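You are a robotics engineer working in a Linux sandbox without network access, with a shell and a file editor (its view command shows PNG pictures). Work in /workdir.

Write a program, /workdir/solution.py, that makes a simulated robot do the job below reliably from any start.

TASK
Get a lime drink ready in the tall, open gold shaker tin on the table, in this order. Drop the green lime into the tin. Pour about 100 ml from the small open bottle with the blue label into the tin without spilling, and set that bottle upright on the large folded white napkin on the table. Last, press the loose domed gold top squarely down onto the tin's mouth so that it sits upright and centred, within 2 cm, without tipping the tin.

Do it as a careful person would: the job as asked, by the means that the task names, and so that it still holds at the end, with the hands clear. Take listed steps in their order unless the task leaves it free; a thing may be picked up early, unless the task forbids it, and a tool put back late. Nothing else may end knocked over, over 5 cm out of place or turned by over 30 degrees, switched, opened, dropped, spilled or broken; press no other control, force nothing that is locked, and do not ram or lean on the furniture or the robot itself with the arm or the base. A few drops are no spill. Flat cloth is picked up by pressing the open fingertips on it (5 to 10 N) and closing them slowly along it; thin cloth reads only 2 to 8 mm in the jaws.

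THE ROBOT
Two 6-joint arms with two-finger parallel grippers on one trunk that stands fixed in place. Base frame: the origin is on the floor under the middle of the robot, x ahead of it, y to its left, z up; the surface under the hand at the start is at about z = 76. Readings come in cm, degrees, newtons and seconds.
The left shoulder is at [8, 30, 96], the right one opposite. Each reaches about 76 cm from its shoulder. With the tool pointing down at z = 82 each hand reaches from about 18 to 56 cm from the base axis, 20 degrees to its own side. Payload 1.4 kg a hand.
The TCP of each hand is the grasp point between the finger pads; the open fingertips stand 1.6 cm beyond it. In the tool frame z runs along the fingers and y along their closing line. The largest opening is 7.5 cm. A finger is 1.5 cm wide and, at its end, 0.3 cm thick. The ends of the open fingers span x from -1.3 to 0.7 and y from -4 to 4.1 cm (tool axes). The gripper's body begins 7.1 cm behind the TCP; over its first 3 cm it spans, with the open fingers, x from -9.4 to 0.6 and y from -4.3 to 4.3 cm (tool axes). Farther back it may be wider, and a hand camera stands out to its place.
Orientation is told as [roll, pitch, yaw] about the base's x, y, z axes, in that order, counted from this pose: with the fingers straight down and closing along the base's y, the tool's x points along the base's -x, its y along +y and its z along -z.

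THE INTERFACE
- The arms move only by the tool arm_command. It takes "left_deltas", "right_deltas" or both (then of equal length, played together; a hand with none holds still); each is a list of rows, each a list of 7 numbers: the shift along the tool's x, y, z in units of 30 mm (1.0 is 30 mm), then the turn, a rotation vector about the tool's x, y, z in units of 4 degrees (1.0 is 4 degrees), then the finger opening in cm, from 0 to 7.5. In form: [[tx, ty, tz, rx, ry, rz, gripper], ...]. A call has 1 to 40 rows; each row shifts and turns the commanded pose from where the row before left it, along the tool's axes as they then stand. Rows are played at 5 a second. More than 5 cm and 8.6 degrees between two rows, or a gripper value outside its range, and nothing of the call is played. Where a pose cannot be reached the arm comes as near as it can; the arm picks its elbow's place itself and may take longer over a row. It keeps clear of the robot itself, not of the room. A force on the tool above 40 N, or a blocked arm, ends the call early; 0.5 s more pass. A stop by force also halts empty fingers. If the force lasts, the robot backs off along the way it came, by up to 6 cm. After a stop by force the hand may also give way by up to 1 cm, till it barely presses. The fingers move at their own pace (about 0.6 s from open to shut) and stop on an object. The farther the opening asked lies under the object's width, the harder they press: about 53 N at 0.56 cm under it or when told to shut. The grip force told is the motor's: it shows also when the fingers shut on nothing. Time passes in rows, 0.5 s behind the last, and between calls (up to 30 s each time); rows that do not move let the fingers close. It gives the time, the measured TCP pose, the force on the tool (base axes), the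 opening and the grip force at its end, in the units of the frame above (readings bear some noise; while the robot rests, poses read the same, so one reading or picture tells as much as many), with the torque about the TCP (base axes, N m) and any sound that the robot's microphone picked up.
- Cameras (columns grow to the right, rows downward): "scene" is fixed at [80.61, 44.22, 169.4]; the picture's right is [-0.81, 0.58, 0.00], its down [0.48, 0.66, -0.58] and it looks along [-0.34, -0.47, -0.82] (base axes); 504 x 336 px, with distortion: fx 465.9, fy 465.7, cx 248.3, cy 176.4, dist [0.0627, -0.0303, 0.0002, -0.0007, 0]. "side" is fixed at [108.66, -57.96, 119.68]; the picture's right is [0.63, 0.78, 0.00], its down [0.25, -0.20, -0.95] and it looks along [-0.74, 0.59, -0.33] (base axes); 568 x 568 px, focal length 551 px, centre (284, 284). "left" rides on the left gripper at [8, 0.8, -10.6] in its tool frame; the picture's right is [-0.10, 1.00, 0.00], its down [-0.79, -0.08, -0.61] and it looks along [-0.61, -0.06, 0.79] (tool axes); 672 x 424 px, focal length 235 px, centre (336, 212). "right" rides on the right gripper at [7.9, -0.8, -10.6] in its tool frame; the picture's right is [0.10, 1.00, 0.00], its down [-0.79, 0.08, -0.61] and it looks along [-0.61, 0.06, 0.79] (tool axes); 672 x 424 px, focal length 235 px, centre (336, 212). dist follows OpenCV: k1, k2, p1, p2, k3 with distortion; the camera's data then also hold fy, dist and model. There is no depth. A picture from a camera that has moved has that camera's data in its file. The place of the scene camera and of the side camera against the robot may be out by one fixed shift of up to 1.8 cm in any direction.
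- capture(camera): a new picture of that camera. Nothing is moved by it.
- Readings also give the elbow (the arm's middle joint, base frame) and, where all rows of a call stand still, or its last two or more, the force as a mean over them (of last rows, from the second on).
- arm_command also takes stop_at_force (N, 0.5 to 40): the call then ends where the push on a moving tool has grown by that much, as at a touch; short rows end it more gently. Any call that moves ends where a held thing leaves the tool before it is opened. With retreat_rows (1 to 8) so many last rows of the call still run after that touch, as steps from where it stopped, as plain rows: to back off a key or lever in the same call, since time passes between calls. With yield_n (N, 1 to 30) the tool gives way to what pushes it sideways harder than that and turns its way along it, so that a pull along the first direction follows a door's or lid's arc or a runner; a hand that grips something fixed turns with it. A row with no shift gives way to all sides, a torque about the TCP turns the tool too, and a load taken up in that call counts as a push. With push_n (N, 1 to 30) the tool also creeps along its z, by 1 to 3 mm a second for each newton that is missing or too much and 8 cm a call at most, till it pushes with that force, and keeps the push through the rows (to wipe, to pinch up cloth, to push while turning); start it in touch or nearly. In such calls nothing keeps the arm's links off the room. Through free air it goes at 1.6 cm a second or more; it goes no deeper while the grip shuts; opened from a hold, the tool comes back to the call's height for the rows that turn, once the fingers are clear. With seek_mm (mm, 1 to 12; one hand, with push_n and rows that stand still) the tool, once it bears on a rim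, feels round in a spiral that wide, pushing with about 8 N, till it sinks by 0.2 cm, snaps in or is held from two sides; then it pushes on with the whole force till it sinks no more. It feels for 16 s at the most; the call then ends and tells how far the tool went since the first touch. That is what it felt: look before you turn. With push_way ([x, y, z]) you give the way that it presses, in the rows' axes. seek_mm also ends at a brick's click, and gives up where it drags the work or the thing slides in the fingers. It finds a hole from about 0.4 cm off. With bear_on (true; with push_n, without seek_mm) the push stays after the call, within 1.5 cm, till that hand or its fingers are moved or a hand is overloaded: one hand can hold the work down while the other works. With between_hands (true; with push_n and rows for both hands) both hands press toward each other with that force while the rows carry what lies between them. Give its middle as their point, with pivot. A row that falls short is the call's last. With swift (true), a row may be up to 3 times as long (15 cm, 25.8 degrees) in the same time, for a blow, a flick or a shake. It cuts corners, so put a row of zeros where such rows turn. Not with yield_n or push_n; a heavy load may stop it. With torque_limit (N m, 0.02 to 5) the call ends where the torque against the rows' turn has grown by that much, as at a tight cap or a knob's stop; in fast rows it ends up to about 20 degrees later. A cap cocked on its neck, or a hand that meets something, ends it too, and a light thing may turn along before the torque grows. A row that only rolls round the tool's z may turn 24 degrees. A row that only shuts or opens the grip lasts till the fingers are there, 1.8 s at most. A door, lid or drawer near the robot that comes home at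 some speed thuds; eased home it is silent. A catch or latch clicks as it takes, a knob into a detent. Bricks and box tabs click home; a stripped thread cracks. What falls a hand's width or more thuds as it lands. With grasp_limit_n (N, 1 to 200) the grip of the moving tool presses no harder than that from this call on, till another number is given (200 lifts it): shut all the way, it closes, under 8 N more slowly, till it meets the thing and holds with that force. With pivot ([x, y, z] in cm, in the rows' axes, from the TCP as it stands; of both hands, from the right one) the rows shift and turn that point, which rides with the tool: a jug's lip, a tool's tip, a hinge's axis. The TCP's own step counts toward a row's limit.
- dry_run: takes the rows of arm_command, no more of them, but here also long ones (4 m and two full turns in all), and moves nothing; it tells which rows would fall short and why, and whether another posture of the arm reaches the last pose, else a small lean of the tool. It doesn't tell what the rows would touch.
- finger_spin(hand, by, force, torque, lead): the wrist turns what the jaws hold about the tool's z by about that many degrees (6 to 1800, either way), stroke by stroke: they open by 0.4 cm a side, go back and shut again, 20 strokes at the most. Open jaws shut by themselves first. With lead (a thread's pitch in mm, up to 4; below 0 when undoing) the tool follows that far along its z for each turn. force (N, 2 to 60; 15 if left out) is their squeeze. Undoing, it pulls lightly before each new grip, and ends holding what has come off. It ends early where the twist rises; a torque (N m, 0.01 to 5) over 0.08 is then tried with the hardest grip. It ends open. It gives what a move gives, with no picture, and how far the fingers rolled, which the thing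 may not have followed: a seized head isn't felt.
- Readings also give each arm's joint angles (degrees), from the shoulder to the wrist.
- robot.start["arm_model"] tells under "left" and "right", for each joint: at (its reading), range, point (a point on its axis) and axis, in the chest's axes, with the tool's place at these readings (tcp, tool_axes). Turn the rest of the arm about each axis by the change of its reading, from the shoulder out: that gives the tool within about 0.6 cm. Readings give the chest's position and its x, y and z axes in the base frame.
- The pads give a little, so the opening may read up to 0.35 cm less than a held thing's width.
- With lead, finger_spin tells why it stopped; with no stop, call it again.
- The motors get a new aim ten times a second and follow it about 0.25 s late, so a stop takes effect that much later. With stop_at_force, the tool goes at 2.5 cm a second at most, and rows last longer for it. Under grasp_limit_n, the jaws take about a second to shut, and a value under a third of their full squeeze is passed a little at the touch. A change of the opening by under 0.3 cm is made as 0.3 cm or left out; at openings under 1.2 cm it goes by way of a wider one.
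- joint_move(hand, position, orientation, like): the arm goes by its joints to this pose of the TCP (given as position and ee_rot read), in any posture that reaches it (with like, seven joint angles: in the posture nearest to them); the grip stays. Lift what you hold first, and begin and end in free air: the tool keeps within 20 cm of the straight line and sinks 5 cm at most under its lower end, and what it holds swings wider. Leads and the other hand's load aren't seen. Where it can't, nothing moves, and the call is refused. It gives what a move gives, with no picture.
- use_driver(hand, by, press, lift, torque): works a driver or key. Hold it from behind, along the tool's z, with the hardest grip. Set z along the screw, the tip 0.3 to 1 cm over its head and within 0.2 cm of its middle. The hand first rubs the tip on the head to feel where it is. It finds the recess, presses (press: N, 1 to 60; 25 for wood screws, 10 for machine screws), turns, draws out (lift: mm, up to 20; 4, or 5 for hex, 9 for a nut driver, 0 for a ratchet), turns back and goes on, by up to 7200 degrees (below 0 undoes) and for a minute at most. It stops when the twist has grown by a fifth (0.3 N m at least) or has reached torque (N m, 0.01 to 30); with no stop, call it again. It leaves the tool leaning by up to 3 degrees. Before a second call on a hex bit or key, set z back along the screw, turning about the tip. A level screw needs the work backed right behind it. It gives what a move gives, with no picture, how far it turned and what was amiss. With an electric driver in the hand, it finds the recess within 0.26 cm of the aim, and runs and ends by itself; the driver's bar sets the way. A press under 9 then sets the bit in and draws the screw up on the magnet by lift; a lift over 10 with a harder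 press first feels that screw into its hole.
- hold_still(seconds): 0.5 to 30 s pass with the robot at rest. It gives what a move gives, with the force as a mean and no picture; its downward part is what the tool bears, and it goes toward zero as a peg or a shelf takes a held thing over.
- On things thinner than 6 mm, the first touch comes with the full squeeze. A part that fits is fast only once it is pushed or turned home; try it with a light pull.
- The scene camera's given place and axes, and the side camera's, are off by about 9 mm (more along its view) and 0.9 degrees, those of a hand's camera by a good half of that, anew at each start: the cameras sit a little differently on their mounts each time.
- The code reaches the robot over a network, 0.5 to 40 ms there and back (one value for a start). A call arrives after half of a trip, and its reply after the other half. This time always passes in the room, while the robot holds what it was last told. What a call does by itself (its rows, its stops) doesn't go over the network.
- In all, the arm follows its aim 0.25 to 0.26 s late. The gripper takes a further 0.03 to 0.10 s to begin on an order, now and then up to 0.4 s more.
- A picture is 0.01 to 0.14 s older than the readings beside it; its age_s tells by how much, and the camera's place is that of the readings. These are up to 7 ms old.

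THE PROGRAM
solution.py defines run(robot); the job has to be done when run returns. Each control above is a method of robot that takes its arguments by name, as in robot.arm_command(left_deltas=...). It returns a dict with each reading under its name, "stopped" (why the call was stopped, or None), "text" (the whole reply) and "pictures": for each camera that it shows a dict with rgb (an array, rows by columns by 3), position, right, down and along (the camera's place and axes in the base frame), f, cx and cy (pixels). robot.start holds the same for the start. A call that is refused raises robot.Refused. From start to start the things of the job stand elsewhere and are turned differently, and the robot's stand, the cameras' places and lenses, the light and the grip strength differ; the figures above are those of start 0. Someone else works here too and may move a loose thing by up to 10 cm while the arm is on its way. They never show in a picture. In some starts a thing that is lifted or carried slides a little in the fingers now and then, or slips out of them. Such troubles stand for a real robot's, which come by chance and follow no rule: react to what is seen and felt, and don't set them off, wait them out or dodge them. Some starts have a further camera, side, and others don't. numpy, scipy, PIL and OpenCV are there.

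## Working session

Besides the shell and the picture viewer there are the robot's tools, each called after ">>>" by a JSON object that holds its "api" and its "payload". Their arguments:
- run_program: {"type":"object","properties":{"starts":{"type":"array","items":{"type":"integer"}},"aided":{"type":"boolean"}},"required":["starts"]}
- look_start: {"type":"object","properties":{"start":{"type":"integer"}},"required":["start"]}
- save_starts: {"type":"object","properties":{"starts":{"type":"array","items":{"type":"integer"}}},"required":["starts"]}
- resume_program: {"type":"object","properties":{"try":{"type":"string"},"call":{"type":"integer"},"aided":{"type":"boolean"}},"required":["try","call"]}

Start 0 reads:
time_s: 0.0
left_position: [39.76, 29.69, 88.47]
left_ee_rot: [-0.3, -0.1, -0.7]
left_ft_force: [-0.4, -0.5, -0.4]
left_wrist_torque: [0.0, 0.01, -0.03]
left_grip_width: 7.49
left_finger_force: 0.0
left_joint angles: [0.4, 26.7, 0.0, 93.3, 59.8, 89.7, -0.3]
left_elbow: [19.9, 29.89, 119.6]
right_position: [39.66, -30.17, 88.42]
right_ee_rot: [0.0, 0.1, 0.0]
right_ft_force: [-0.1, -0.2, -1.0]
right_wrist_torque: [0.01, -0.03, -0.01]
right_grip_width: 7.49
right_finger_force: 0.1
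right_joint angles: [-0.3, 26.8, 0.0, 93.3, 60.0, 90.0, -0.3]
right_elbow: [19.9, -30.1, 119.6]
chest position: [-0.01, 0.0, 96.0]
chest axes: [[1.0, 0.0, 0.0], [0.0, 1.0, 0.0], [0.0, 0.0, 1.0]]
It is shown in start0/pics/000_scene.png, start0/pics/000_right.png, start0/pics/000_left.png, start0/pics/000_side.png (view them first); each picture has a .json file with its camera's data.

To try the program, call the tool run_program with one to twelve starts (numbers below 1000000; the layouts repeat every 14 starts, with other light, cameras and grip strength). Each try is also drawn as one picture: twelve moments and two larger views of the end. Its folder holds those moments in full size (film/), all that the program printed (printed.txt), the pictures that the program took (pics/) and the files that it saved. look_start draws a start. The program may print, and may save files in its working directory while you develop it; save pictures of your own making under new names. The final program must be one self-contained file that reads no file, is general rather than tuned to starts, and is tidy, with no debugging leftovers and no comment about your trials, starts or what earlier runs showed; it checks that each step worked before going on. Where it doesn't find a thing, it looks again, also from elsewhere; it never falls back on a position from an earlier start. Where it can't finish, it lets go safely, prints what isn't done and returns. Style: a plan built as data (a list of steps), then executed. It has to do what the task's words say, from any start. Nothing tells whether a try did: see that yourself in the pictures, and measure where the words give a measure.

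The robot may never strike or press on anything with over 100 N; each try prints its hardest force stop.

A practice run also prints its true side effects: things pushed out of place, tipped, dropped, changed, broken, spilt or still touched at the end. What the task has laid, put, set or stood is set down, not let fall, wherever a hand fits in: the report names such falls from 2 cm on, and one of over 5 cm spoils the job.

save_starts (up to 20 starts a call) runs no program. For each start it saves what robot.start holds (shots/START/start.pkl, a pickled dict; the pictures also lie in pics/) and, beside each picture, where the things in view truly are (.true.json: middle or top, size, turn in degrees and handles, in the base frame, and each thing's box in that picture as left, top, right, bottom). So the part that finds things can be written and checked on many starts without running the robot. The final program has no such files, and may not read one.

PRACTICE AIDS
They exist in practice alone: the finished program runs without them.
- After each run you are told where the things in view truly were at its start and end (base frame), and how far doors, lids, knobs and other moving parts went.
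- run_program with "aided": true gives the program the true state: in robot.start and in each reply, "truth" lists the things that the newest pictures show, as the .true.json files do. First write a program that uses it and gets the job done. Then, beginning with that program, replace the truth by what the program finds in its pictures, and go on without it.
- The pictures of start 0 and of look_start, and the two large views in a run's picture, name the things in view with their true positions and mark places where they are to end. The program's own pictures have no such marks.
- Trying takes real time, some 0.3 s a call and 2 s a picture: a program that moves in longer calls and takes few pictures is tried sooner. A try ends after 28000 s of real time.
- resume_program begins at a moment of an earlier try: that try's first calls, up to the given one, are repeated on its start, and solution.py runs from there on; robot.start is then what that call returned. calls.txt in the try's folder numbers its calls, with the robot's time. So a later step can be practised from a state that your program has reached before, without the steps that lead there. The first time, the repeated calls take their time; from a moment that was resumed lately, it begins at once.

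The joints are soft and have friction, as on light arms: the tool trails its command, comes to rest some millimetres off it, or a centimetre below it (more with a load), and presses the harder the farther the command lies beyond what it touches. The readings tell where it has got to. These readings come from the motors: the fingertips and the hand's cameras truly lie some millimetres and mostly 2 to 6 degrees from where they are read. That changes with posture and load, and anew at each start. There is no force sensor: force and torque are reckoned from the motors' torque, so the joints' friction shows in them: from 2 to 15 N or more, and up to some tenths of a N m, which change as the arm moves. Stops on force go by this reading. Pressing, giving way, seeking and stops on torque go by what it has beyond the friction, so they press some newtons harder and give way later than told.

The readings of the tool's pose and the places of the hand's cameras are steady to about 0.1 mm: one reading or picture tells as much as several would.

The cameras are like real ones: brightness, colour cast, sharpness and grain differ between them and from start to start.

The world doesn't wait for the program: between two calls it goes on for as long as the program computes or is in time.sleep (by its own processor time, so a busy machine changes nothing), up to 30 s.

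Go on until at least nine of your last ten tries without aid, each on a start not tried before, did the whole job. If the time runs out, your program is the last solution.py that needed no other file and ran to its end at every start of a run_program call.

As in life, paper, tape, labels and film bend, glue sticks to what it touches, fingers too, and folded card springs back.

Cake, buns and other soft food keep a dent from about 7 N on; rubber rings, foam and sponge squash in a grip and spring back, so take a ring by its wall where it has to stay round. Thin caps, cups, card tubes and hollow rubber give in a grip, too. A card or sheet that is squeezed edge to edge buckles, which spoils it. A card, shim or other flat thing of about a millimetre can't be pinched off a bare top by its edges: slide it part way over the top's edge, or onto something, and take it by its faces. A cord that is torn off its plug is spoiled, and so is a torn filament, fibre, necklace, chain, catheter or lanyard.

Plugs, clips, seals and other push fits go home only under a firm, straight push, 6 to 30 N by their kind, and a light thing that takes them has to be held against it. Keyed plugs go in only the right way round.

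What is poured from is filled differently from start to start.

```bash
cd /workdir; ls -laR . | head -50; cat start0/pics/*.json; nproc; free -g; python3 -c "import cv2, numpy, scipy; print(cv2.__version__, numpy.__version__, scipy.__version__)"
```

```text
.:
total 16
drwxr-xr-x  4 agent agent 4096 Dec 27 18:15 .
drwxr-xr-x 22 root  root  4096 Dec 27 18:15 ..
drwxr-xr-x  2 agent agent 4096 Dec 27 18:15 pics
drwxr-xr-x  3 agent agent 4096 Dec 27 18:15 start0

./pics:
total 8
drwxr-xr-x 2 agent agent 4096 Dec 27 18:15 .
drwxr-xr-x 4 agent agent 4096 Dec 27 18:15 ..

./start0:
total 12
drwxr-xr-x 3 agent agent 4096 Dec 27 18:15 .
drwxr-xr-x 4 agent agent 4096 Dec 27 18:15 ..
drwxr-xr-x 2 agent agent 4096 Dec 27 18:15 pics

./start0/pics:
total 1440
drwxr-xr-x 2 agent agent   4096 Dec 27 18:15 .
drwxr-xr-x 3 agent agent   4096 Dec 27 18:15 ..
-rw-r--r-- 1 agent agent    194 Jan  1  1970 000_left.json
-rw-r--r-- 1 agent agent 369403 Jan  1  1970 000_left.png
-rw-r--r-- 1 agent agent    195 Jan  1  1970 000_right.json
-rw-r--r-- 1 agent agent 348569 Jan  1  1970 000_right.png
-rw-r--r-- 1 agent agent    273 Jan  1  1970 000_scene.json
-rw-r--r-- 1 agent agent 255596 Jan  1  1970 000_scene.png
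-rw-r--r-- 1 agent agent    197 Jan  1  1970 000_side.json
-rw-r--r-- 1 agent agent 465596 Jan  1  1970 000_side.png
{"position": [31.7, 30.57, 99.09], "right": [0.1092, 0.994, -0.0049], "down": [0.7858, -0.0833, 0.613], "along": [0.6089, -0.0709, -0.7901], "f": 234.8, "cx": 336.0, "cy": 212.0, "age_s": 0.135}{"position": [31.72, -30.9, 99.07], "right": [-0.0972, 0.9952, 0.0016], "down": [0.7892, 0.0761, 0.6094], "along": [0.6064, 0.0606, -0.7929], "f": 234.8, "cx": 336.0, "cy": 212.0, "age_s": 0.119}{"position": [80.61, 44.22, 169.4], "right": [-0.8122, 0.5833, 0.0], "down": [0.4758, 0.6625, -0.5785], "along": [-0.3374, -0.4699, -0.8157], "f": 465.9, "cx": 248.3, "cy": 176.4, "fy": 465.7, "dist": [0.0627, -0.0303, 0.0002, -0.0007, 0], "model": "radial", "age_s": 0.11}{"position": [108.66, -57.96, 119.68], "right": [0.6279, 0.7783, 0.0], "down": [0.2539, -0.2049, -0.9453], "along": [-0.7357, 0.5936, -0.3263], "f": 551.0, "cx": 284.0, "cy": 284.0, "age_s": 0.138}2
               total        used        free      shared  buff/cache   available
Mem:               3           0           3           0           0           3
Swap:              0           0           0
4.12.0 2.3.5 1.16.1
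```

View /workdir/start0/pics/000_scene.png

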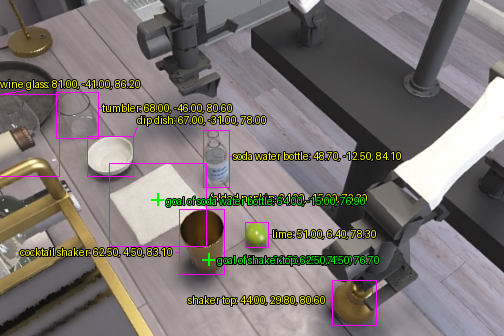

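View /workdir/start0/pics/000_side.png

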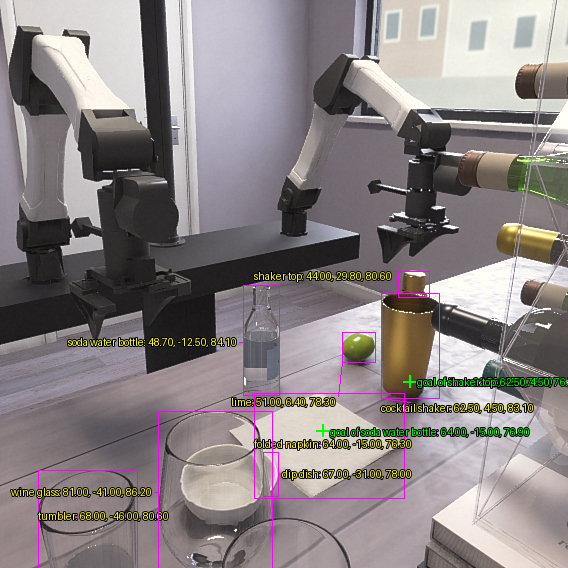

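View /workdir/start0/pics/000_left.png

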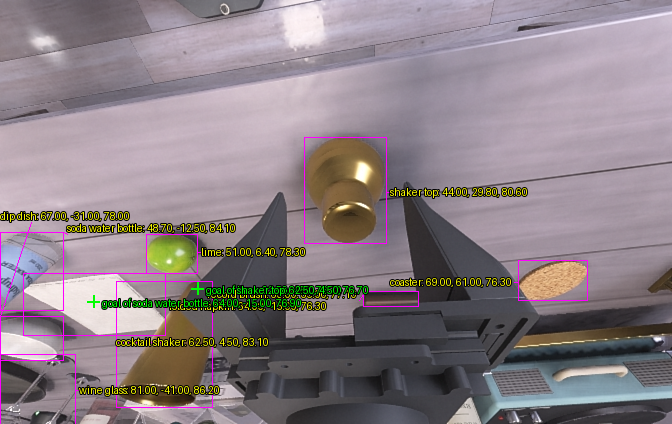

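View /workdir/start0/pics/000_right.png

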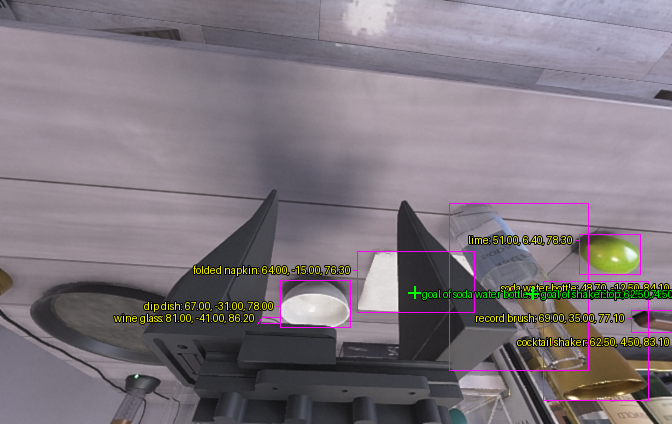

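>>> {"api": "save_starts", "payload": {"starts": [0,1,2,3,4,5,6,7,8,9,10,11,12,13,14,15,16,17,18,19]}}

```text
shots/0: start.pkl, pics/000_scene.true.json, pics/000_right.true.json, pics/000_left.true.json, pics/000_side.true.json
shots/1: start.pkl, pics/000_scene.true.json, pics/000_right.true.json, pics/000_left.true.json, pics/000_side.true.json
shots/2: start.pkl, pics/000_scene.true.json, pics/000_right.true.json, pics/000_left.true.json, pics/000_side.true.json
shots/3: start.pkl, pics/000_scene.true.json, pics/000_right.true.json, pics/000_left.true.json, pics/000_side.true.json
shots/4: start.pkl, pics/000_scene.true.json, pics/000_right.true.json, pics/000_left.true.json, pics/000_side.true.json
shots/5: start.pkl, pics/000_scene.true.json, pics/000_right.true.json, pics/000_left.true.json, pics/000_side.true.json
shots/6: start.pkl, pics/000_scene.true.json, pics/000_right.true.json, pics/000_left.true.json, pics/000_side.true.json
shots/7: start.pkl, pics/000_scene.true.json, pics/000_right.true.json, pics/000_left.true.json, pics/000_side.true.json
shots/8: start.pkl, pics/000_scene.true.json, pics/000_right.true.json, pics/000_left.true.json, pics/000_side.true.json
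shots/9: start.pkl, pics/000_scene.true.json, pics/000_right.true.json, pics/000_left.true.json, pics/000_side.true.json
shots/10: start.pkl, pics/000_scene.true.json, pics/000_right.true.json, pics/000_left.true.json, pics/000_side.true.json
shots/11: start.pkl, pics/000_scene.true.json, pics/000_right.true.json, pics/000_left.true.json, pics/000_side.true.json
shots/12: start.pkl, pics/000_scene.true.json, pics/000_right.true.json, pics/000_left.true.json, pics/000_side.true.json
shots/13: start.pkl, pics/000_scene.true.json, pics/000_right.true.json, pics/000_left.true.json, pics/000_side.true.json
shots/14: start.pkl, pics/000_scene.true.json, pics/000_right.true.json, pics/000_left.true.json, pics/000_side.true.json
shots/15: start.pkl, pics/000_scene.true.json, pics/000_right.true.json, pics/000_left.true.json, pics/000_side.true.json
shots/16: start.pkl, pics/000_scene.true.json, pics/000_right.true.json, pics/000_left.true.json, pics/000_side.true.json
shots/17: start.pkl, pics/000_scene.true.json, pics/000_right.true.json, pics/000_left.true.json, pics/000_side.true.json
shots/18: start.pkl, pics/000_scene.true.json, pics/000_right.true.json, pics/000_left.true.json, pics/000_side.true.json
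shots/19: start.pkl, pics/000_scene.true.json, pics/000_right.true.json, pics/000_left.true.json, pics/000_side.true.json
```

```bash
cd /workdir; ls -R shots/0; cat shots/0/pics/000_scene.true.json; echo; python3 -c "
import pickle, numpy as np
np.set_printoptions(precision=3, suppress=True)
d=pickle.load(open('shots/0/start.pkl','rb'))
for k,v in d.items():
    if k=='pictures':
        for c,p in v.items():
            print(c,{a:(b if a!='rgb' else b.shape) for a,b in p.items()})
    else: print(k,repr(v))
"
```

```text
shots/0:
pics
start.pkl

shots/0/pics:
000_left.json
000_left.png
000_left.true.json
000_right.json
000_right.png
000_right.true.json
000_scene.json
000_scene.png
000_scene.true.json
000_side.json
000_side.png
000_side.true.json
{"time_s": 0.0, "things": [{"name": "lime", "centre": [51.0, 6.4, 78.3], "size": [5.9, 4.8, 4.6], "yaw": 76.0, "tilt": 0, "foot_top_z": [76.0, 80.6], "box": [245, 222, 268, 247]}, {"name": "cocktail shaker", "centre": [62.5, 4.5, 83.1], "size": [8.4, 8.2, 14.2], "yaw": 108.0, "tilt": 0, "foot_top_z": [76.0, 90.2], "box": [179, 209, 224, 274]}, {"name": "soda water bottle", "centre": [48.7, -12.5, 84.1], "size": [5.4, 5.4, 16.2], "yaw": 171.0, "tilt": 0, "foot_top_z": [76.0, 92.2], "box": [203, 130, 229, 187]}, {"name": "folded napkin", "centre": [64.0, -15.0, 76.3], "size": [16.6, 16.6, 0.6], "yaw": -90.0, "tilt": 0, "foot_top_z": [76.0, 76.7], "box": [109, 163, 206, 246]}, {"name": "shaker top", "centre": [44.0, 29.8, 80.6], "size": [8.6, 8.4, 9.3], "yaw": -12.0, "tilt": 0, "foot_top_z": [76.0, 85.3], "handles": [[44.0, 29.8, 83.7]], "box": [332, 280, 376, 325]}, {"name": "dip dish", "centre": [67.0, -31.0, 78.0], "size": [11.0, 10.7, 4.0], "yaw": -90.0, "tilt": 0, "foot_top_z": [76.0, 80.0], "box": [87, 136, 133, 176]}, {"name":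 "record brush", "centre": [69.0, 35.0, 77.1], "size": [10.0, 3.0, 2.2], "yaw": -98.0, "tilt": 0, "foot_top_z": [76.0, 78.2]}, {"name": "tumbler", "centre": [68.0, -46.0, 80.6], "size": [8.0, 7.8, 9.2], "yaw": -90.0, "tilt": 0, "foot_top_z": [76.0, 85.2], "box": [56, 92, 98, 138]}, {"name": "wine glass", "centre": [81.0, -41.0, 86.2], "size": [8.1, 7.9, 20.5], "yaw": -90.0, "tilt": 0, "foot_top_z": [76.0, 96.5], "handles": [[81.0, -41.0, 81.8]], "box": [-10, 94, 59, 176]}, {"name": "coaster", "centre": [69.0, 61.0, 76.3], "size": [10.0, 10.0, 0.6], "yaw": -90.0, "tilt": 0, "foot_top_z": [76.0, 76.6]}]}
stopped None
text 'time_s: 0.0\nleft_position: [39.76, 29.69, 88.47]\nleft_ee_rot: [-0.3, -0.1, -0.7]\nleft_ft_force: [-0.4, -0.5, -0.4]\nleft_wrist_torque: [0.0, 0.01, -0.03]\nleft_grip_width: 7.49\nleft_finger_force: 0.0\nleft_joint angles: [0.4, 26.7, 0.0, 93.3, 59.8, 89.7, -0.3]\nleft_elbow: [19.9, 29.89, 119.6]\nright_position: [39.66, -30.17, 88.42]\nright_ee_rot: [0.0, 0.1, 0.0]\nright_ft_force: [-0.1, -0.2, -1.0]\nright_wrist_torque: [0.01, -0.03, -0.01]\nright_grip_width: 7.49\nright_finger_force: 0.1\nright_joint angles: [-0.3, 26.8, 0.0, 93.3, 60.0, 90.0, -0.3]\nright_elbow: [19.9, -30.1, 119.6]\nchest position: [-0.01, 0.0, 96.0]\nchest axes: [[1.0, 0.0, 0.0], [0.0, 1.0, 0.0], [0.0, 0.0, 1.0]]'
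time_s 0.0
left_position [39.76, 29.69, 88.47]
left_ee_rot [-0.3, -0.1, -0.7]
left_ft_force [-0.4, -0.5, -0.4]
left_wrist_torque [0.0, 0.01, -0.03]
left_grip_width 7.49
left_finger_force 0.0
left_joint angles [0.4, 26.7, 0.0, 93.3, 59.8, 89.7, -0.3]
left_elbow [19.9, 29.89, 119.6]
right_position [39.66, -30.17, 88.42]
right_ee_rot [0.0, 0.1, 0.0]
right_ft_force [-0.1, -0.2, -1.0]
right_wrist_torque [0.01, -0.03, -0.01]
right_grip_width 7.49
right_finger_force 0.1
right_joint angles [-0.3, 26.8, 0.0, 93.3, 60.0, 90.0, -0.3]
right_elbow [19.9, -30.1, 119.6]
chest position [-0.01, 0.0, 96.0]
chest axes [[1.0, 0.0, 0.0], [0.0, 1.0, 0.0], [0.0, 0.0, 1.0]]
scene {'position': array([ 80.61,  44.22, 169.4 ]), 'right': array([-0.812,  0.583,  0.   ]), 'down': array([ 0.476,  0.662, -0.579]), 'along': array([-0.337, -0.47 , -0.816]), 'f': 465.9, 'cx': 248.3, 'cy': 176.4, 'fy': 465.7, 'dist': array([ 0.063, -0.03 ,  0.   , -0.001,  0.   ]), 'model': 'radial', 'age_s': 0.11, 'rgb': (336, 504, 3)}
right {'position': array([ 31.72, -30.9 ,  99.07]), 'right': array([-0.097,  0.995,  0.002]), 'down': array([0.789, 0.076, 0.609]), 'along': array([ 0.606,  0.061, -0.793]), 'f': 234.8, 'cx': 336.0, 'cy': 212.0, 'age_s': 0.119, 'rgb': (424, 672, 3)}
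left {'position': array([31.7 , 30.57, 99.09]), 'right': array([ 0.109,  0.994, -0.005]), 'down': array([ 0.786, -0.083,  0.613]), 'along': array([ 0.609, -0.071, -0.79 ]), 'f': 234.8, 'cx': 336.0, 'cy': 212.0, 'age_s': 0.135, 'rgb': (424, 672, 3)}
side {'position': array([108.66, -57.96, 119.68]), 'right': array([0.628, 0.778, 0.   ]), 'down': array([ 0.254, -0.205, -0.945]), 'along': array([-0.736,  0.594, -0.326]), 'f': 551.0, 'cx': 284.0, 'cy': 284.0, 'age_s': 0.138, 'rgb': (568, 568, 3)}
arm_model {'left': {'at': [0.4, 26.73, 0.0, 93.3, 59.83, 89.68, -0.27], 'range': [[-148.0, 173.0], [-88.0, 118.0], [0.0, 0.0], [2.0, 175.0], [-88.0, 88.0], [2.0, 178.0], [-118.0, 118.0]], 'point': [[6.0, 30.0, -4.09], [8.0, 29.98, 0.0], [8.0, 29.98, 0.0], [19.87, 29.9, 23.58], [44.09, 29.73, 16.51], [48.05, 29.71, 9.12], [44.11, 29.72, 5.58]], 'axis': [[0.0, 0.0, -1.0], [0.0069, 1.0, 0.0], [0.0, 0.0, 0.0], [0.0069, 1.0, 0.0], [0.0069, 1.0, 0.0], [1.0, -0.0069, 0.0025], [-0.0024, 0.0055, 1.0]], 'slides': [False, False, False, False, False, False, False], 'tcp': [39.75, 29.7, -7.53], 'tool_axes': [[-0.9999, 0.0116, -0.0025], [0.0116, 0.9999, -0.0055], [0.0024, -0.0055, -1.0]]}, 'right': {'at': [-0.27, 26.81, 0.0, 93.32, 59.97, 89.96, -0.27], 'range': [[-148.0, 173.0], [-88.0, 118.0], [0.0, 0.0], [2.0, 175.0], [-88.0, 88.0], [2.0, 178.0], [-118.0, 118.0]], 'point': [[6.0, -30.0, -4.09], [8.0, -30.01, 0.0], [8.0, -30.01, 0.0], [19.91, -30.06, 23.56], [44.11, -30.18, 16.45], [48.04, -30.2, 9.04], [44.09, -30.18, 5.52]], 'axis': [[0.0, 0.0, 1.0], [0.0047, 1.0, 0.0], [0.0, 0.0, 0.0], [0.0047, 1.0, 0.0], [0.0047, 1.0, 0.0], [-1.0, 0.0047, 0.0019], [-0.0019, 0.0007, -1.0]], 'slides': [False, False, False, False, False, False, False], 'tcp': [39.66, -30.17, -7.57], 'tool_axes': [[-1.0, 0.0, 0.0019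], [0.0, 1.0, 0.0007], [-0.0019, 0.0007, -1.0]]}}
```

```bash
cd /workdir; python3 -c "
import json,glob,pickle
for s in range(20):
    things={}
    for f in sorted(glob.glob(f'shots/{s}/pics/*.true.json')):
        j=json.load(open(f))
        if s==0 and 'scene' in f: print(type(j))
        for t in (j if isinstance(j,list) else j.get('things',[])):
            things[t['name']]=t
    d=pickle.load(open(f'shots/{s}/start.pkl','rb'))
    print(s,list(d['pictures']),d['left_position'],d['right_position'], d['chest position'])
    for n,t in things.items(): print('    ',n,{k:v for k,v in t.items() if k not in('name','box')})
" | head -150
```

```text
<class 'dict'>
0 ['scene', 'right', 'left', 'side'] [39.76, 29.69, 88.47] [39.66, -30.17, 88.42] [-0.01, 0.0, 96.0]
     lime {'centre': [51.0, 6.4, 78.3], 'size': [5.9, 4.8, 4.6], 'yaw': 76.0, 'tilt': 0, 'foot_top_z': [76.0, 80.6]}
     cocktail shaker {'centre': [62.5, 4.5, 83.1], 'size': [8.4, 8.2, 14.2], 'yaw': 108.0, 'tilt': 0, 'foot_top_z': [76.0, 90.2]}
     soda water bottle {'centre': [48.7, -12.5, 84.1], 'size': [5.4, 5.4, 16.2], 'yaw': 171.0, 'tilt': 0, 'foot_top_z': [76.0, 92.2]}
     folded napkin {'centre': [64.0, -15.0, 76.3], 'size': [16.6, 16.6, 0.6], 'yaw': -90.0, 'tilt': 0, 'foot_top_z': [76.0, 76.7]}
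     shaker top {'centre': [44.0, 29.8, 80.6], 'size': [8.6, 8.4, 9.3], 'yaw': -12.0, 'tilt': 0, 'foot_top_z': [76.0, 85.3], 'handles': [[44.0, 29.8, 83.7]]}
     dip dish {'centre': [67.0, -31.0, 78.0], 'size': [11.0, 10.7, 4.0], 'yaw': -90.0, 'tilt': 0, 'foot_top_z': [76.0, 80.0]}
     record brush {'centre': [69.0, 35.0, 77.1], 'size': [10.0, 3.0, 2.2], 'yaw': -98.0, 'tilt': 0, 'foot_top_z': [76.0, 78.2]}
     tumbler {'centre': [68.0, -46.0, 80.6], 'size': [8.0, 7.8, 9.2], 'yaw': -90.0, 'tilt': 0, 'foot_top_z': [76.0, 85.2]}
     wine glass {'centre': [81.0, -41.0, 86.2], 'size': [8.1, 7.9, 20.5], 'yaw': -90.0, 'tilt': 0, 'foot_top_z': [76.0, 96.5], 'handles': [[81.0, -41.0, 81.8]]}
     coaster {'centre': [69.0, 61.0, 76.3], 'size': [10.0, 10.0, 0.6], 'yaw': -90.0, 'tilt': 0, 'foot_top_z': [76.0, 76.6]}
1 ['scene', 'right', 'left', 'side'] [39.87, 30.17, 88.58] [39.79, -30.27, 88.45] [0.01, 0.0, 96.0]
     lime {'centre': [34.3, 17.2, 78.3], 'size': [5.9, 4.8, 4.6], 'yaw': -102.0, 'tilt': 0, 'foot_top_z': [76.0, 80.6]}
     cocktail shaker {'centre': [43.4, -4.8, 83.1], 'size': [8.4, 8.2, 14.2], 'yaw': 151.0, 'tilt': 0, 'foot_top_z': [76.0, 90.2]}
     soda water bottle {'centre': [32.1, -24.5, 84.1], 'size': [5.4, 5.4, 16.2], 'yaw': 22.0, 'tilt': 0, 'foot_top_z': [76.0, 92.2]}
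     folded napkin {'centre': [65.0, -7.2, 76.3], 'size': [16.6, 16.6, 0.6], 'yaw': 102.0, 'tilt': 0, 'foot_top_z': [76.0, 76.7]}
     shaker top {'centre': [48.9, 22.8, 80.6], 'size': [8.6, 8.4, 9.3], 'yaw': -60.0, 'tilt': 0, 'foot_top_z': [76.0, 85.3], 'handles': [[48.9, 22.8, 83.7]]}
     dip dish {'centre': [62.0, -36.0, 78.0], 'size': [11.0, 10.7, 4.0], 'yaw': -90.0, 'tilt': 0, 'foot_top_z': [76.0, 80.0]}
     record brush {'centre': [64.0, 30.0, 77.1], 'size': [10.0, 3.0, 2.2], 'yaw': -98.0, 'tilt': 0, 'foot_top_z': [76.0, 78.2]}
     coaster {'centre': [64.0, 56.0, 76.3], 'size': [10.0, 10.0, 0.6], 'yaw': -90.0, 'tilt': 0, 'foot_top_z': [76.0, 76.6]}
     tumbler {'centre': [63.0, -51.0, 80.6], 'size': [8.0, 7.8, 9.2], 'yaw': -90.0, 'tilt': 0, 'foot_top_z': [76.0, 85.2]}
     wine glass {'centre': [76.0, -46.0, 86.2], 'size': [8.1, 7.9, 20.5], 'yaw': -90.0, 'tilt': 0, 'foot_top_z': [76.0, 96.5], 'handles': [[76.0, -46.0, 81.8]]}
     foil capsule {'centre': [76.9, -17.9, 97.9], 'size': [3.3, 3.3, 5.6], 'yaw': 90.0, 'tilt': 90, 'foot_top_z': [96.2, 99.5]}
     screw cap {'centre': [77.1, -10.3, 90.0], 'size': [3.2, 3.1, 1.9], 'yaw': 90.0, 'tilt': 90, 'foot_top_z': [88.4, 91.6]}
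     whisky bottle {'centre': [83.0, 38.5, 94.3], 'size': [8.0, 8.0, 26.2], 'yaw': -80.0, 'tilt': 0, 'foot_top_z': [81.2, 107.4]}
2 ['scene', 'right', 'left', 'side'] [39.42, 29.79, 88.87] [39.37, -30.25, 88.42] [-0.01, 0.02, 96.01]
     lime {'centre': [48.1, 10.6, 78.3], 'size': [5.9, 4.8, 4.6], 'yaw': 39.0, 'tilt': 0, 'foot_top_z': [76.0, 80.6]}
     cocktail shaker {'centre': [42.9, -6.3, 83.1], 'size': [8.4, 8.2, 14.2], 'yaw': -60.0, 'tilt': 0, 'foot_top_z': [76.0, 90.2]}
     soda water bottle {'centre': [35.4, -18.2, 84.1], 'size': [5.4, 5.4, 16.2], 'yaw': -72.0, 'tilt': 0, 'foot_top_z': [76.0, 92.2]}
     folded napkin {'centre': [63.0, -15.3, 76.3], 'size': [16.6, 16.6, 0.6], 'yaw': -70.0, 'tilt': 0, 'foot_top_z': [76.0, 76.7]}
     shaker top {'centre': [44.4, 21.7, 80.6], 'size': [8.6, 8.4, 9.3], 'yaw': -83.0, 'tilt': 0, 'foot_top_z': [76.0, 85.3], 'handles': [[44.4, 21.7, 83.7]]}
     dip dish {'centre': [62.0, -41.0, 78.0], 'size': [11.0, 10.7, 4.0], 'yaw': -90.0, 'tilt': 0, 'foot_top_z': [76.0, 80.0]}
     record brush {'centre': [64.0, 25.0, 77.1], 'size': [10.0, 3.0, 2.2], 'yaw': -98.0, 'tilt': 0, 'foot_top_z': [76.0, 78.2]}
     coaster {'centre': [64.0, 51.0, 76.3], 'size': [10.0, 10.0, 0.6], 'yaw': -90.0, 'tilt': 0, 'foot_top_z': [76.0, 76.6]}
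     tumbler {'centre': [63.0, -56.0, 80.6], 'size': [8.0, 7.8, 9.2], 'yaw': -90.0, 'tilt': 0, 'foot_top_z': [76.0, 85.2]}
     left table drawer {'centre': [51.3, 53.7, 63.9], 'handles': [[31.4, 53.7, 66.1]], 'moves': 'slides', 'axis': [-1.0, 0.0, 0.0], 'now': 0.0, 'shut_open': [0.0, 33.0]}
     middle table drawer {'centre': [51.3, -5.0, 63.9], 'handles': [[31.4, -5.0, 66.1]], 'moves': 'slides', 'axis': [-1.0, 0.0, 0.0], 'now': 0.0, 'shut_open': [0.0, 33.0]}
     foil capsule {'centre': [76.9, -22.9, 97.9], 'size': [3.3, 3.3, 5.6], 'yaw': 90.0, 'tilt': 90, 'foot_top_z': [96.2, 99.5]}
     screw cap {'centre': [77.1, -15.3, 90.0], 'size': [3.2, 3.1, 1.9], 'yaw': 90.0, 'tilt': 90, 'foot_top_z': [88.4, 91.6]}
     wine glass {'centre': [76.0, -51.0, 86.2], 'size': [8.1, 7.9, 20.5], 'yaw': -90.0, 'tilt': 0, 'foot_top_z': [76.0, 96.5], 'handles': [[76.0, -51.0, 81.8]]}
     right table drawer {'centre': [51.3, -63.7, 63.9], 'handles': [[31.4, -63.7, 66.1]], 'moves': 'slides', 'axis': [-1.0, 0.0, 0.0], 'now': 0.0, 'shut_open': [0.0, 33.0]}
3 ['scene', 'right', 'left', 'side'] [39.64, 29.84, 88.51] [39.71, -30.21, 88.42] [0.01, -0.01, 96.01]
     lime {'centre': [34.5, -2.9, 78.3], 'size': [5.9, 4.8, 4.6], 'yaw': -127.0, 'tilt': 0, 'foot_top_z': [76.0, 80.6]}
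     cocktail shaker {'centre': [51.3, -0.1, 83.1], 'size': [8.4, 8.2, 14.2], 'yaw': 19.0, 'tilt': 0, 'foot_top_z': [76.0, 90.2]}
     soda water bottle {'centre': [41.5, -19.2, 84.1], 'size': [5.4, 5.4, 16.2], 'yaw': -164.0, 'tilt': 0, 'foot_top_z': [76.0, 92.2]}
     folded napkin {'centre': [69.2, -16.1, 76.3], 'size': [16.6, 16.6, 0.6], 'yaw': 85.0, 'tilt': 0, 'foot_top_z': [76.0, 76.7]}
     shaker top {'centre': [50.4, 22.4, 80.6], 'size': [8.6, 8.4, 9.3], 'yaw': 180.0, 'tilt': 0, 'foot_top_z': [76.0, 85.3], 'handles': [[50.4, 22.4, 83.7]]}
     dip dish {'centre': [62.0, -36.0, 78.0], 'size': [11.0, 10.7, 4.0], 'yaw': -90.0, 'tilt': 0, 'foot_top_z': [76.0, 80.0]}
     record brush {'centre': [64.0, 30.0, 77.1], 'size': [10.0, 3.0, 2.2], 'yaw': -98.0, 'tilt': 0, 'foot_top_z': [76.0, 78.2]}
     coaster {'centre': [64.0, 56.0, 76.3], 'size': [10.0, 10.0, 0.6], 'yaw': -90.0, 'tilt': 0, 'foot_top_z': [76.0, 76.6]}
     tumbler {'centre': [63.0, -51.0, 80.6], 'size': [8.0, 7.8, 9.2], 'yaw': -90.0, 'tilt': 0, 'foot_top_z': [76.0, 85.2]}
     wine glass {'centre': [76.0, -46.0, 86.2], 'size': [8.1, 7.9, 20.5], 'yaw': -90.0, 'tilt': 0, 'foot_top_z': [76.0, 96.5], 'handles': [[76.0, -46.0, 81.8]]}
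     foil capsule {'centre': [76.9, -17.9, 97.9], 'size': [3.3, 3.3, 5.6], 'yaw': 90.0, 'tilt': 90, 'foot_top_z': [96.2, 99.5]}
     screw cap {'centre': [77.1, -10.3, 90.0], 'size': [3.2, 3.1, 1.9], 'yaw': 90.0, 'tilt': 90, 'foot_top_z': [88.4, 91.6]}
     whisky bottle {'centre': [83.0, 38.5, 94.3], 'size': [8.0, 8.0, 26.2], 'yaw': -80.0, 'tilt': 0, 'foot_top_z': [81.2, 107.4]}
4 ['scene', 'right', 'left', 'side'] [39.66, 29.8, 88.48] [39.39, -30.29, 88.43] [-0.02, 0.01, 96.01]
     lime {'centre': [47.3, 15.7, 78.3], 'size': [5.9, 4.8, 4.6], 'yaw': -131.0, 'tilt': 0, 'foot_top_z': [76.0, 80.6]}
     cocktail shaker {'centre': [48.0, -4.9, 83.1], 'size': [8.4, 8.2, 14.2], 'yaw': -146.0, 'tilt': 0, 'foot_top_z': [76.0, 90.2]}
     soda water bottle {'centre': [44.0, -20.9, 84.1], 'size': [5.4, 5.4, 16.2], 'yaw': 54.0, 'tilt': 0, 'foot_top_z': [76.0, 92.2]}
     folded napkin {'centre': [77.0, -18.6, 76.3], 'size': [16.6, 16.6, 0.6], 'yaw': -161.0, 'tilt': 0, 'foot_top_z': [76.0, 76.7]}
     shaker top {'centre': [60.0, 10.7, 80.6], 'size': [8.6, 8.4, 9.3], 'yaw': -174.0, 'tilt': 0, 'foot_top_z': [76.0, 85.3], 'handles': [[60.0, 10.7, 83.7]]}
     dip dish {'centre': [72.0, -41.0, 78.0], 'size': [11.0, 10.7, 4.0], 'yaw': -90.0, 'tilt': 0, 'foot_top_z': [76.0, 80.0]}
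     record brush {'centre': [74.0, 25.0, 77.1], 'size': [10.0, 3.0, 2.2], 'yaw': -98.0, 'tilt': 0, 'foot_top_z': [76.0, 78.2]}
     coaster {'centre': [74.0, 51.0, 76.3], 'size': [10.0, 10.0, 0.6], 'yaw': -90.0, 'tilt': 0, 'foot_top_z': [76.0, 76.6]}
     middle table drawer {'centre': [61.3, -5.0, 63.9], 'handles': [[41.4, -5.0, 66.1]], 'moves': 'slides', 'axis': [-1.0, 0.0, 0.0], 'now': 0.0, 'shut_open': [0.0, 33.0]}
     tumbler {'centre': [73.0, -56.0, 80.6], 'size': [8.0, 7.8, 9.2], 'yaw': -90.0, 'tilt': 0, 'foot_top_z': [76.0, 85.2]}
5 ['scene', 'right', 'left', 'side'] [39.7, 29.77, 88.55] [39.93, -30.08, 88.46] [-0.0, 0.01, 96.0]
     lime {'centre': [41.1, -1.5, 78.3], 'size': [5.9, 4.8, 4.6], 'yaw': 95.0, 'tilt': 0, 'foot_top_z': [76.0, 80.6]}
     cocktail shaker {'centre': [59.3, 4.1, 83.1], 'size': [8.4, 8.2, 14.2], 'yaw': -19.0, 'tilt': 0, 'foot_top_z': [76.0, 90.2]}
     soda water bottle {'centre': [52.2, -25.5, 84.1], 'size': [5.4, 5.4, 16.2], 'yaw': 156.0, 'tilt': 0, 'foot_top_z': [76.0, 92.2]}
     folded napkin {'centre': [72.8, -14.3, 76.3], 'size': [16.6, 16.6, 0.6], 'yaw': 109.0, 'tilt': 0, 'foot_top_z': [76.0, 76.7]}
     shaker top {'centre': [49.4, 23.8, 80.6], 'size': [8.6, 8.4, 9.3], 'yaw': -28.0, 'tilt': 0, 'foot_top_z': [76.0, 85.3], 'handles': [[49.4, 23.8, 83.7]]}
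     dip dish {'centre': [72.0, -36.0, 78.0], 'size': [11.0, 10.7, 4.0], 'yaw': -90.0, 'tilt': 0, 'foot_top_z': [76.0, 80.0]}
     record brush {'centre': [74.0, 30.0, 77.1], 'size': [10.0, 3.0, 2.2], 'yaw': -98.0, 'tilt': 0, 'foot_top_z': [76.0, 78.2]}
     coaster {'centre': [74.0, 56.0, 76.3], 'size': [10.0, 10.0, 0.6], 'yaw': -90.0, 'tilt': 0, 'foot_top_z': [76.0, 76.6]}
     tumbler {'centre': [73.0, -51.0, 80.6], 'size': [8.0, 7.8, 9.2], 'yaw': -90.0, 'tilt': 0, 'foot_top_z': [76.0, 85.2]}
6 ['scene', 'right', 'left', 'side'] [39.7, 29.84, 88.56] [39.77, -30.06, 88.46] [0.02, 0.03, 96.01]
     lime {'centre': [43.6, 9.6, 78.3], 'size': [5.9, 4.8, 4.6], 'yaw': 62.0, 'tilt': 0, 'foot_top_z': [76.0, 80.6]}
     cocktail shaker {'centre': [45.1, -11.6, 83.1], 'size': [8.4, 8.2, 14.2], 'yaw': 1.0, 'tilt': 0, 'foot_top_z': [76.0, 90.2]}
     soda water bottle {'centre': [55.7, -10.6, 84.1], 'size': [5.4, 5.4, 16.2], 'yaw': -56.0, 'tilt': 0, 'foot_top_z': [76.0, 92.2]}
     folded napkin {'centre': [76.6, -17.2, 76.3], 'size': [16.6, 16.6, 0.6], 'yaw': 11.0, 'tilt': 0, 'foot_top_z': [76.0, 76.7]}
     shaker top {'centre': [56.3, 19.4, 80.6], 'size': [8.6, 8.4, 9.3], 'yaw': 120.0, 'tilt': 0, 'foot_top_z': [76.0, 85.3], 'handles': [[56.3, 19.4, 83.7]]}
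     dip dish {'centre': [72.0, -41.0, 78.0], 'size': [11.0, 10.7, 4.0], 'yaw': -90.0, 'tilt': 0, 'foot_top_z': [76.0, 80.0]}
     record brush {'centre': [74.0, 25.0, 77.1], 'size': [10.0, 3.0, 2.2], 'yaw': -98.0, 'tilt': 0, 'foot_top_z': [76.0, 78.2]}
     coaster {'centre': [74.0, 51.0, 76.3], 'size': [10.0, 10.0, 0.6], 'yaw': -90.0, 'tilt': 0, 'foot_top_z': [76.0, 76.6]}
     tumbler {'centre': [73.0, -56.0, 80.6], 'size': [8.0, 7.8, 9.2], 'yaw': -90.0, 'tilt': 0, 'foot_top_z': [76.0, 85.2]}
7 ['scene', 'right', 'left', 'side'] [39.75, 30.26, 88.5] [39.68, -29.83, 88.47] [0.01, 0.01, 96.0]
     lime {'centre': [50.9, 13.1, 78.3], 'size': [5.9, 4.8, 4.6], 'yaw': -98.0, 'tilt': 0, 'foot_top_z': [76.0, 80.6]}
     cocktail shaker {'centre': [44.9, 0.5, 83.1], 'size': [8.4, 8.2, 14.2], 'yaw': -84.0, 'tilt': 0, 'foot_top_z': [76.0, 90.2]}
     soda water bottle {'centre': [51.2, -24.8, 84.1], 'size': [5.4, 5.4, 16.2], 'yaw': 70.0, 'tilt': 0, 'foot_top_z': [76.0, 92.2]}
     folded napkin {'centre': [70.4, -10.9, 76.3], 'size': [16.6, 16.6, 0.6], 'yaw': 62.0, 'tilt': 0, 'foot_top_z': [76.0, 76.7]}
     shaker top {'centre': [65.3, 8.6, 80.6], 'size': [8.6, 8.4, 9.3], 'yaw': -88.0, 'tilt': 0, 'foot_top_z': [76.0, 85.3], 'handles': [[65.3, 8.6, 83.7]]}
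     dip dish {'centre': [67.0, -36.0, 78.0], 'size': [11.0, 10.7, 4.0], 'yaw': -90.0, 'tilt': 0, 'foot_top_z': [76.0, 80.0]}
     record brush {'centre': [69.0, 30.0, 77.1], 'size': [10.0, 3.0, 2.2], 'yaw': -98.0, 'tilt': 0, 'foot_top_z': [76.0, 78.2]}
     coaster {'centre': [69.0, 56.0, 76.3], 'size': [10.0, 10.0, 0.6], 'yaw': -90.0, 'tilt': 0, 'foot_top_z': [76.0, 76.6]}
     tumbler {'centre': [68.0, -51.0, 80.6], 'size': [8.0, 7.8, 9.2], 'yaw': -90.0, 'tilt': 0, 'foot_top_z': [76.0, 85.2]}
     wine glass {'centre': [81.0, -46.0, 86.2], 'size': [8.1, 7.9, 20.5], 'yaw': -90.0, 'tilt': 0, 'foot_top_z': [76.0, 96.5], 'handles': [[81.0, -46.0, 81.8]]}
     foil capsule {'centre': [81.9, -17.9, 97.9], 'size': [3.3, 3.3, 5.6], 'yaw': 90.0, 'tilt': 90, 'foot_top_z': [96.2, 99.5]}
8 ['scene', 'right', 'left', 'side'] [39.36, 30.3, 89.36] [39.71, -30.03, 88.44] [0.01, 0.0, 96.0]
     lime {'centre': [42.8, 4.9, 78.3], 'size': [5.9, 4.8, 4.6], 'yaw': 28.0, 'tilt': 0, 'foot_top_z': [76.0, 80.6]}
     cocktail shaker {'centre': [52.0, 5.0, 83.1], 'size': [8.4, 8.2, 14.2], 'yaw': -90.0, 'tilt': 0, 'foot_top_z': [76.0, 90.2]}
     soda water bottle {'centre': [42.1, -16.6, 84.1], 'size': [5.4, 5.4, 16.2], 'yaw': 48.0, 'tilt': 0, 'foot_top_z': [76.0, 92.2]}
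     folded napkin {'centre': [70.5, -3.1, 76.3], 'size': [16.6, 16.6, 0.6], 'yaw': -164.0, 'tilt': 0, 'foot_top_z': [76.0, 76.7]}
     shaker top {'centre': [53.4, 26.3, 80.6], 'size': [8.6, 8.4, 9.3], 'yaw': -127.0, 'tilt': 0, 'foot_top_z': [76.0, 85.3], 'handles': [[53.4, 26.3, 83.7]]}
     dip dish {'centre': [67.0, -31.0, 78.0], 'size': [11.0, 10.7, 4.0], 'yaw': -90.0, 'tilt': 0, 'foot_top_z': [76.0, 80.0]}
     record brush {'centre': [69.0, 35.0, 77.1], 'size': [10.0, 3.0, 2.2], 'yaw': -98.0, 'tilt': 0, 'foot_top_z': [76.0, 78.2]}
     tumbler {'centre': [68.0, -46.0, 80.6], 'size': [8.0, 7.8, 9.2], 'yaw': -90.0, 'tilt': 0, 'foot_top_z': [76.0, 85.2]}
     coaster {'centre': [69.0, 61.0, 76.3], 'size': [10.0, 10.0, 0.6], 'yaw': -90.0, 'tilt': 0, 'foot_top_z': [76.0, 76.6]}
     wine glass {'centre': [81.0, -41.0, 86.2], 'size': [8.1, 7.9, 20.5], 'yaw': -90.0, 'tilt': 0, 'foot_top_z': [76.0, 96.5], 'handles': [[81.0, -41.0, 81.8]]}
9 ['scene', 'right', 'left', 'side'] [39.68, 30.05, 88.51] [39.75, -30.11, 88.46] [-0.0, 0.0, 95.99]
     lime {'centre': [48.7, 18.7, 78.3], 'size': [5.9, 4.8, 4.6], 'yaw': -115.0, 'tilt': 0, 'foot_top_z': [76.0, 80.6]}
     cocktail shaker {'centre': [54.8, -2.7, 83.1], 'size': [8.4, 8.2, 14.2], 'yaw': 158.0, 'tilt': 0, 'foot_top_z': [76.0, 90.2]}
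     soda water bottle {'centre': [44.9, -18.0, 84.1], 'size': [5.4, 5.4, 16.2], 'yaw': -142.0, 'tilt': 0, 'foot_top_z': [76.0, 92.2]}
     folded napkin {'centre': [74.2, -13.9, 76.3], 'size': [16.6, 16.6, 0.6], 'yaw': 125.0, 'tilt': 0, 'foot_top_z': [76.0, 76.7]}
     shaker top {'centre': [62.0, 14.1, 80.6], 'size': [8.6, 8.4, 9.3], 'yaw': 2.0, 'tilt': 0, 'foot_top_z': [76.0, 85.3], 'handles': [[62.0, 14.1, 83.7]]}
     dip dish {'centre': [72.0, -36.0, 78.0], 'size': [11.0, 10.7, 4.0], 'yaw': -90.0, 'tilt': 0, 'foot_top_z': [76.0, 80.0]}
     record brush {'centre': [74.0, 30.0, 77.1], 'size': [10.0, 3.0, 2.2], 'yaw': -98.0, 'tilt': 0, 'foot_top_z': [76.0, 78.2]}
     coaster {'centre': [74.0, 56.0, 76.3], 'size': [10.0, 10.0, 0.6], 'yaw': -90.0, 'tilt': 0, 'foot_top_z': [76.0, 76.6]}
     tumbler {'centre': [73.0, -51.0, 80.6], 'size': [8.0, 7.8, 9.2], 'yaw': -90.0, 'tilt': 0, 'foot_top_z': [76.0, 85.2]}
10 ['scene', 'right', 'left', 'side'] [39.34, 30.12, 89.08] [30.73, -29.81, 88.48] [0.0, 0.0, 96.0]
     lime {'centre': [42.8, 10.6, 78.3], 'size': [5.9, 4.8, 4.6], 'yaw': 100.0, 'tilt': 0, 'foot_top_z': [76.0, 80.6]}
     cocktail shaker {'centre': [46.1, -9.0, 83.1], 'size': [8.4, 8.2, 14.2], 'yaw': 79.0, 'tilt': 0, 'foot_top_z': [76.0, 90.2]}
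     soda water bottle {'centre': [46.1, -24.6, 84.1], 'size': [5.4, 5.4, 16.2], 'yaw': 159.0, 'tilt': 0, 'foot_top_z': [76.0, 92.2]}
     folded napkin {'centre': [68.6, -16.6, 76.3], 'size': [16.6, 16.6, 0.6], 'yaw': -133.0, 'tilt': 0, 'foot_top_z': [76.0, 76.7]}
     shaker top {'centre': [57.7, 7.8, 80.6], 'size': [8.6, 8.4, 9.3], 'yaw': -123.0, 'tilt': 0, 'foot_top_z': [76.0, 85.3], 'handles': [[57.7, 7.8, 83.7]]}
     record brush {'centre': [69.0, 25.0, 77.1], 'size': [10.0, 3.0, 2.2], 'yaw': -98.0, 'tilt': 0, 'foot_top_z': [76.0, 78.2]}
     coaster {'centre': [69.0, 51.0, 76.3], 'size': [10.0, 10.0, 0.6], 'yaw': -90.0, 'tilt': 0, 'foot_top_z': [76.0, 76.6]}
     dip dish {'centre': [67.0, -41.0, 78.0], 'size': [11.0, 10.7, 4.0], 'yaw': -90.0, 'tilt': 0, 'foot_top_z': [76.0, 80.0]}
     middle table drawer {'centre': [56.3, -5.0, 63.9], 'handles': [[36.4, -5.0, 66.1]], 'moves': 'slides', 'axis': [-1.0, 0.0, 0.0], 'now': 0.0, 'shut_open': [0.0, 33.0]}
11 ['scene', 'right', 'left', 'side'] [39.83, 29.98, 88.57] [30.35, -30.03, 88.43] [-0.0, 0.0, 95.99]
     lime {'centre': [41.0, 21.6, 78.3], 'size': [5.9, 4.8, 4.6], 'yaw': 139.0, 'tilt': 0, 'foot_top_z': [76.0, 80.6]}
     cocktail shaker {'centre': [45.5, 0.6, 83.1], 'size': [8.4, 8.2, 14.2], 'yaw': -18.0, 'tilt': 0, 'foot_top_z': [76.0, 90.2]}
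     soda water bottle {'centre': [39.6, -24.8, 84.1], 'size': [5.4, 5.4, 16.2], 'yaw': -121.0, 'tilt': 0, 'foot_top_z': [76.0, 92.2]}
     folded napkin {'centre': [63.7, -8.5, 76.3], 'size': [16.6, 16.6, 0.6], 'yaw': -147.0, 'tilt': 0, 'foot_top_z': [76.0, 76.7]}
     shaker top {'centre': [62.9, 10.5, 80.6], 'size': [8.6, 8.4, 9.3], 'yaw': -78.0, 'tilt': 0, 'foot_top_z': [76.0, 85.3], 'handles': [[62.9, 10.5, 83.7]]}
     record brush {'centre': [69.0, 30.0, 77.1], 'size': [10.0, 3.0, 2.2], 'yaw': -98.0, 'tilt': 0, 'foot_top_z': [76.0, 78.2]}
     coaster {'centre': [69.0, 56.0, 76.3], 'size': [10.0, 10.0, 0.6], 'yaw': -90.0, 'tilt': 0, 'foot_top_z': [76.0, 76.6]}
     dip dish {'centre': [67.0, -36.0, 78.0], 'size': [11.0, 10.7, 4.0], 'yaw': -90.0, 'tilt': 0, 'foot_top_z': [76.0, 80.0]}
     middle table drawer {'centre': [56.3, 0.0, 63.9], 'handles': [[36.4, 0.0, 66.1]], 'moves': 'slides', 'axis': [-1.0, 0.0, 0.0], 'now': 0.0, 'shut_open': [0.0, 33.0]}
     tumbler {'centre': [68.0, -51.0, 80.6], 'size': [8.0, 7.8, 9.2], 'yaw': -90.0, 'tilt': 0, 'foot_top_z': [76.0, 85.2]}
12 ['scene', 'right', 'left', 'side'] [39.72, 29.72, 88.56] [39.37, -30.27, 88.48] [0.01, 0.0, 95.99]
     lime {'centre': [47.6, 23.5, 78.3], 'size': [5.9, 4.8, 4.6], 'yaw': 35.0, 'tilt': 0, 'foot_top_z': [76.0, 80.6]}
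     cocktail shaker {'centre': [63.9, -0.4, 83.1], 'size': [8.4, 8.2, 14.2], 'yaw': -165.0, 'tilt': 0, 'foot_top_z': [76.0, 90.2]}
     soda water bottle {'centre': [49.5, -4.2, 84.1], 'size': [5.4, 5.4, 16.2], 'yaw': 161.0, 'tilt': 0, 'foot_top_z': [76.0, 92.2]}
     folded napkin {'centre': [69.0, -20.0, 76.3], 'size': [16.6, 16.6, 0.6], 'yaw': -90.0, 'tilt': 0, 'foot_top_z': [76.0, 76.7]}
     shaker top {'centre': [66.0, 14.2, 80.6], 'size': [8.6, 8.4, 9.3], 'yaw': 142.0, 'tilt': 0, 'foot_top_z': [76.0, 85.3], 'handles': [[66.0, 14.2, 83.7]]}
     dip dish {'centre': [72.0, -36.0, 78.0], 'size': [11.0, 10.7, 4.0], 'yaw': -90.0, 'tilt': 0, 'foot_top_z': [76.0, 80.0]}
     record brush {'centre': [74.0, 30.0, 77.1], 'size': [10.0, 3.0, 2.2], 'yaw': -98.0, 'tilt': 0, 'foot_top_z': [76.0, 78.2]}
     coaster {'centre': [74.0, 56.0, 76.3], 'size': [10.0, 10.0, 0.6], 'yaw': -90.0, 'tilt': 0, 'foot_top_z': [76.0, 76.6]}Exception ignored on flushing sys.stdout:
BrokenPipeError: [Errno 32] Broken pipe
```

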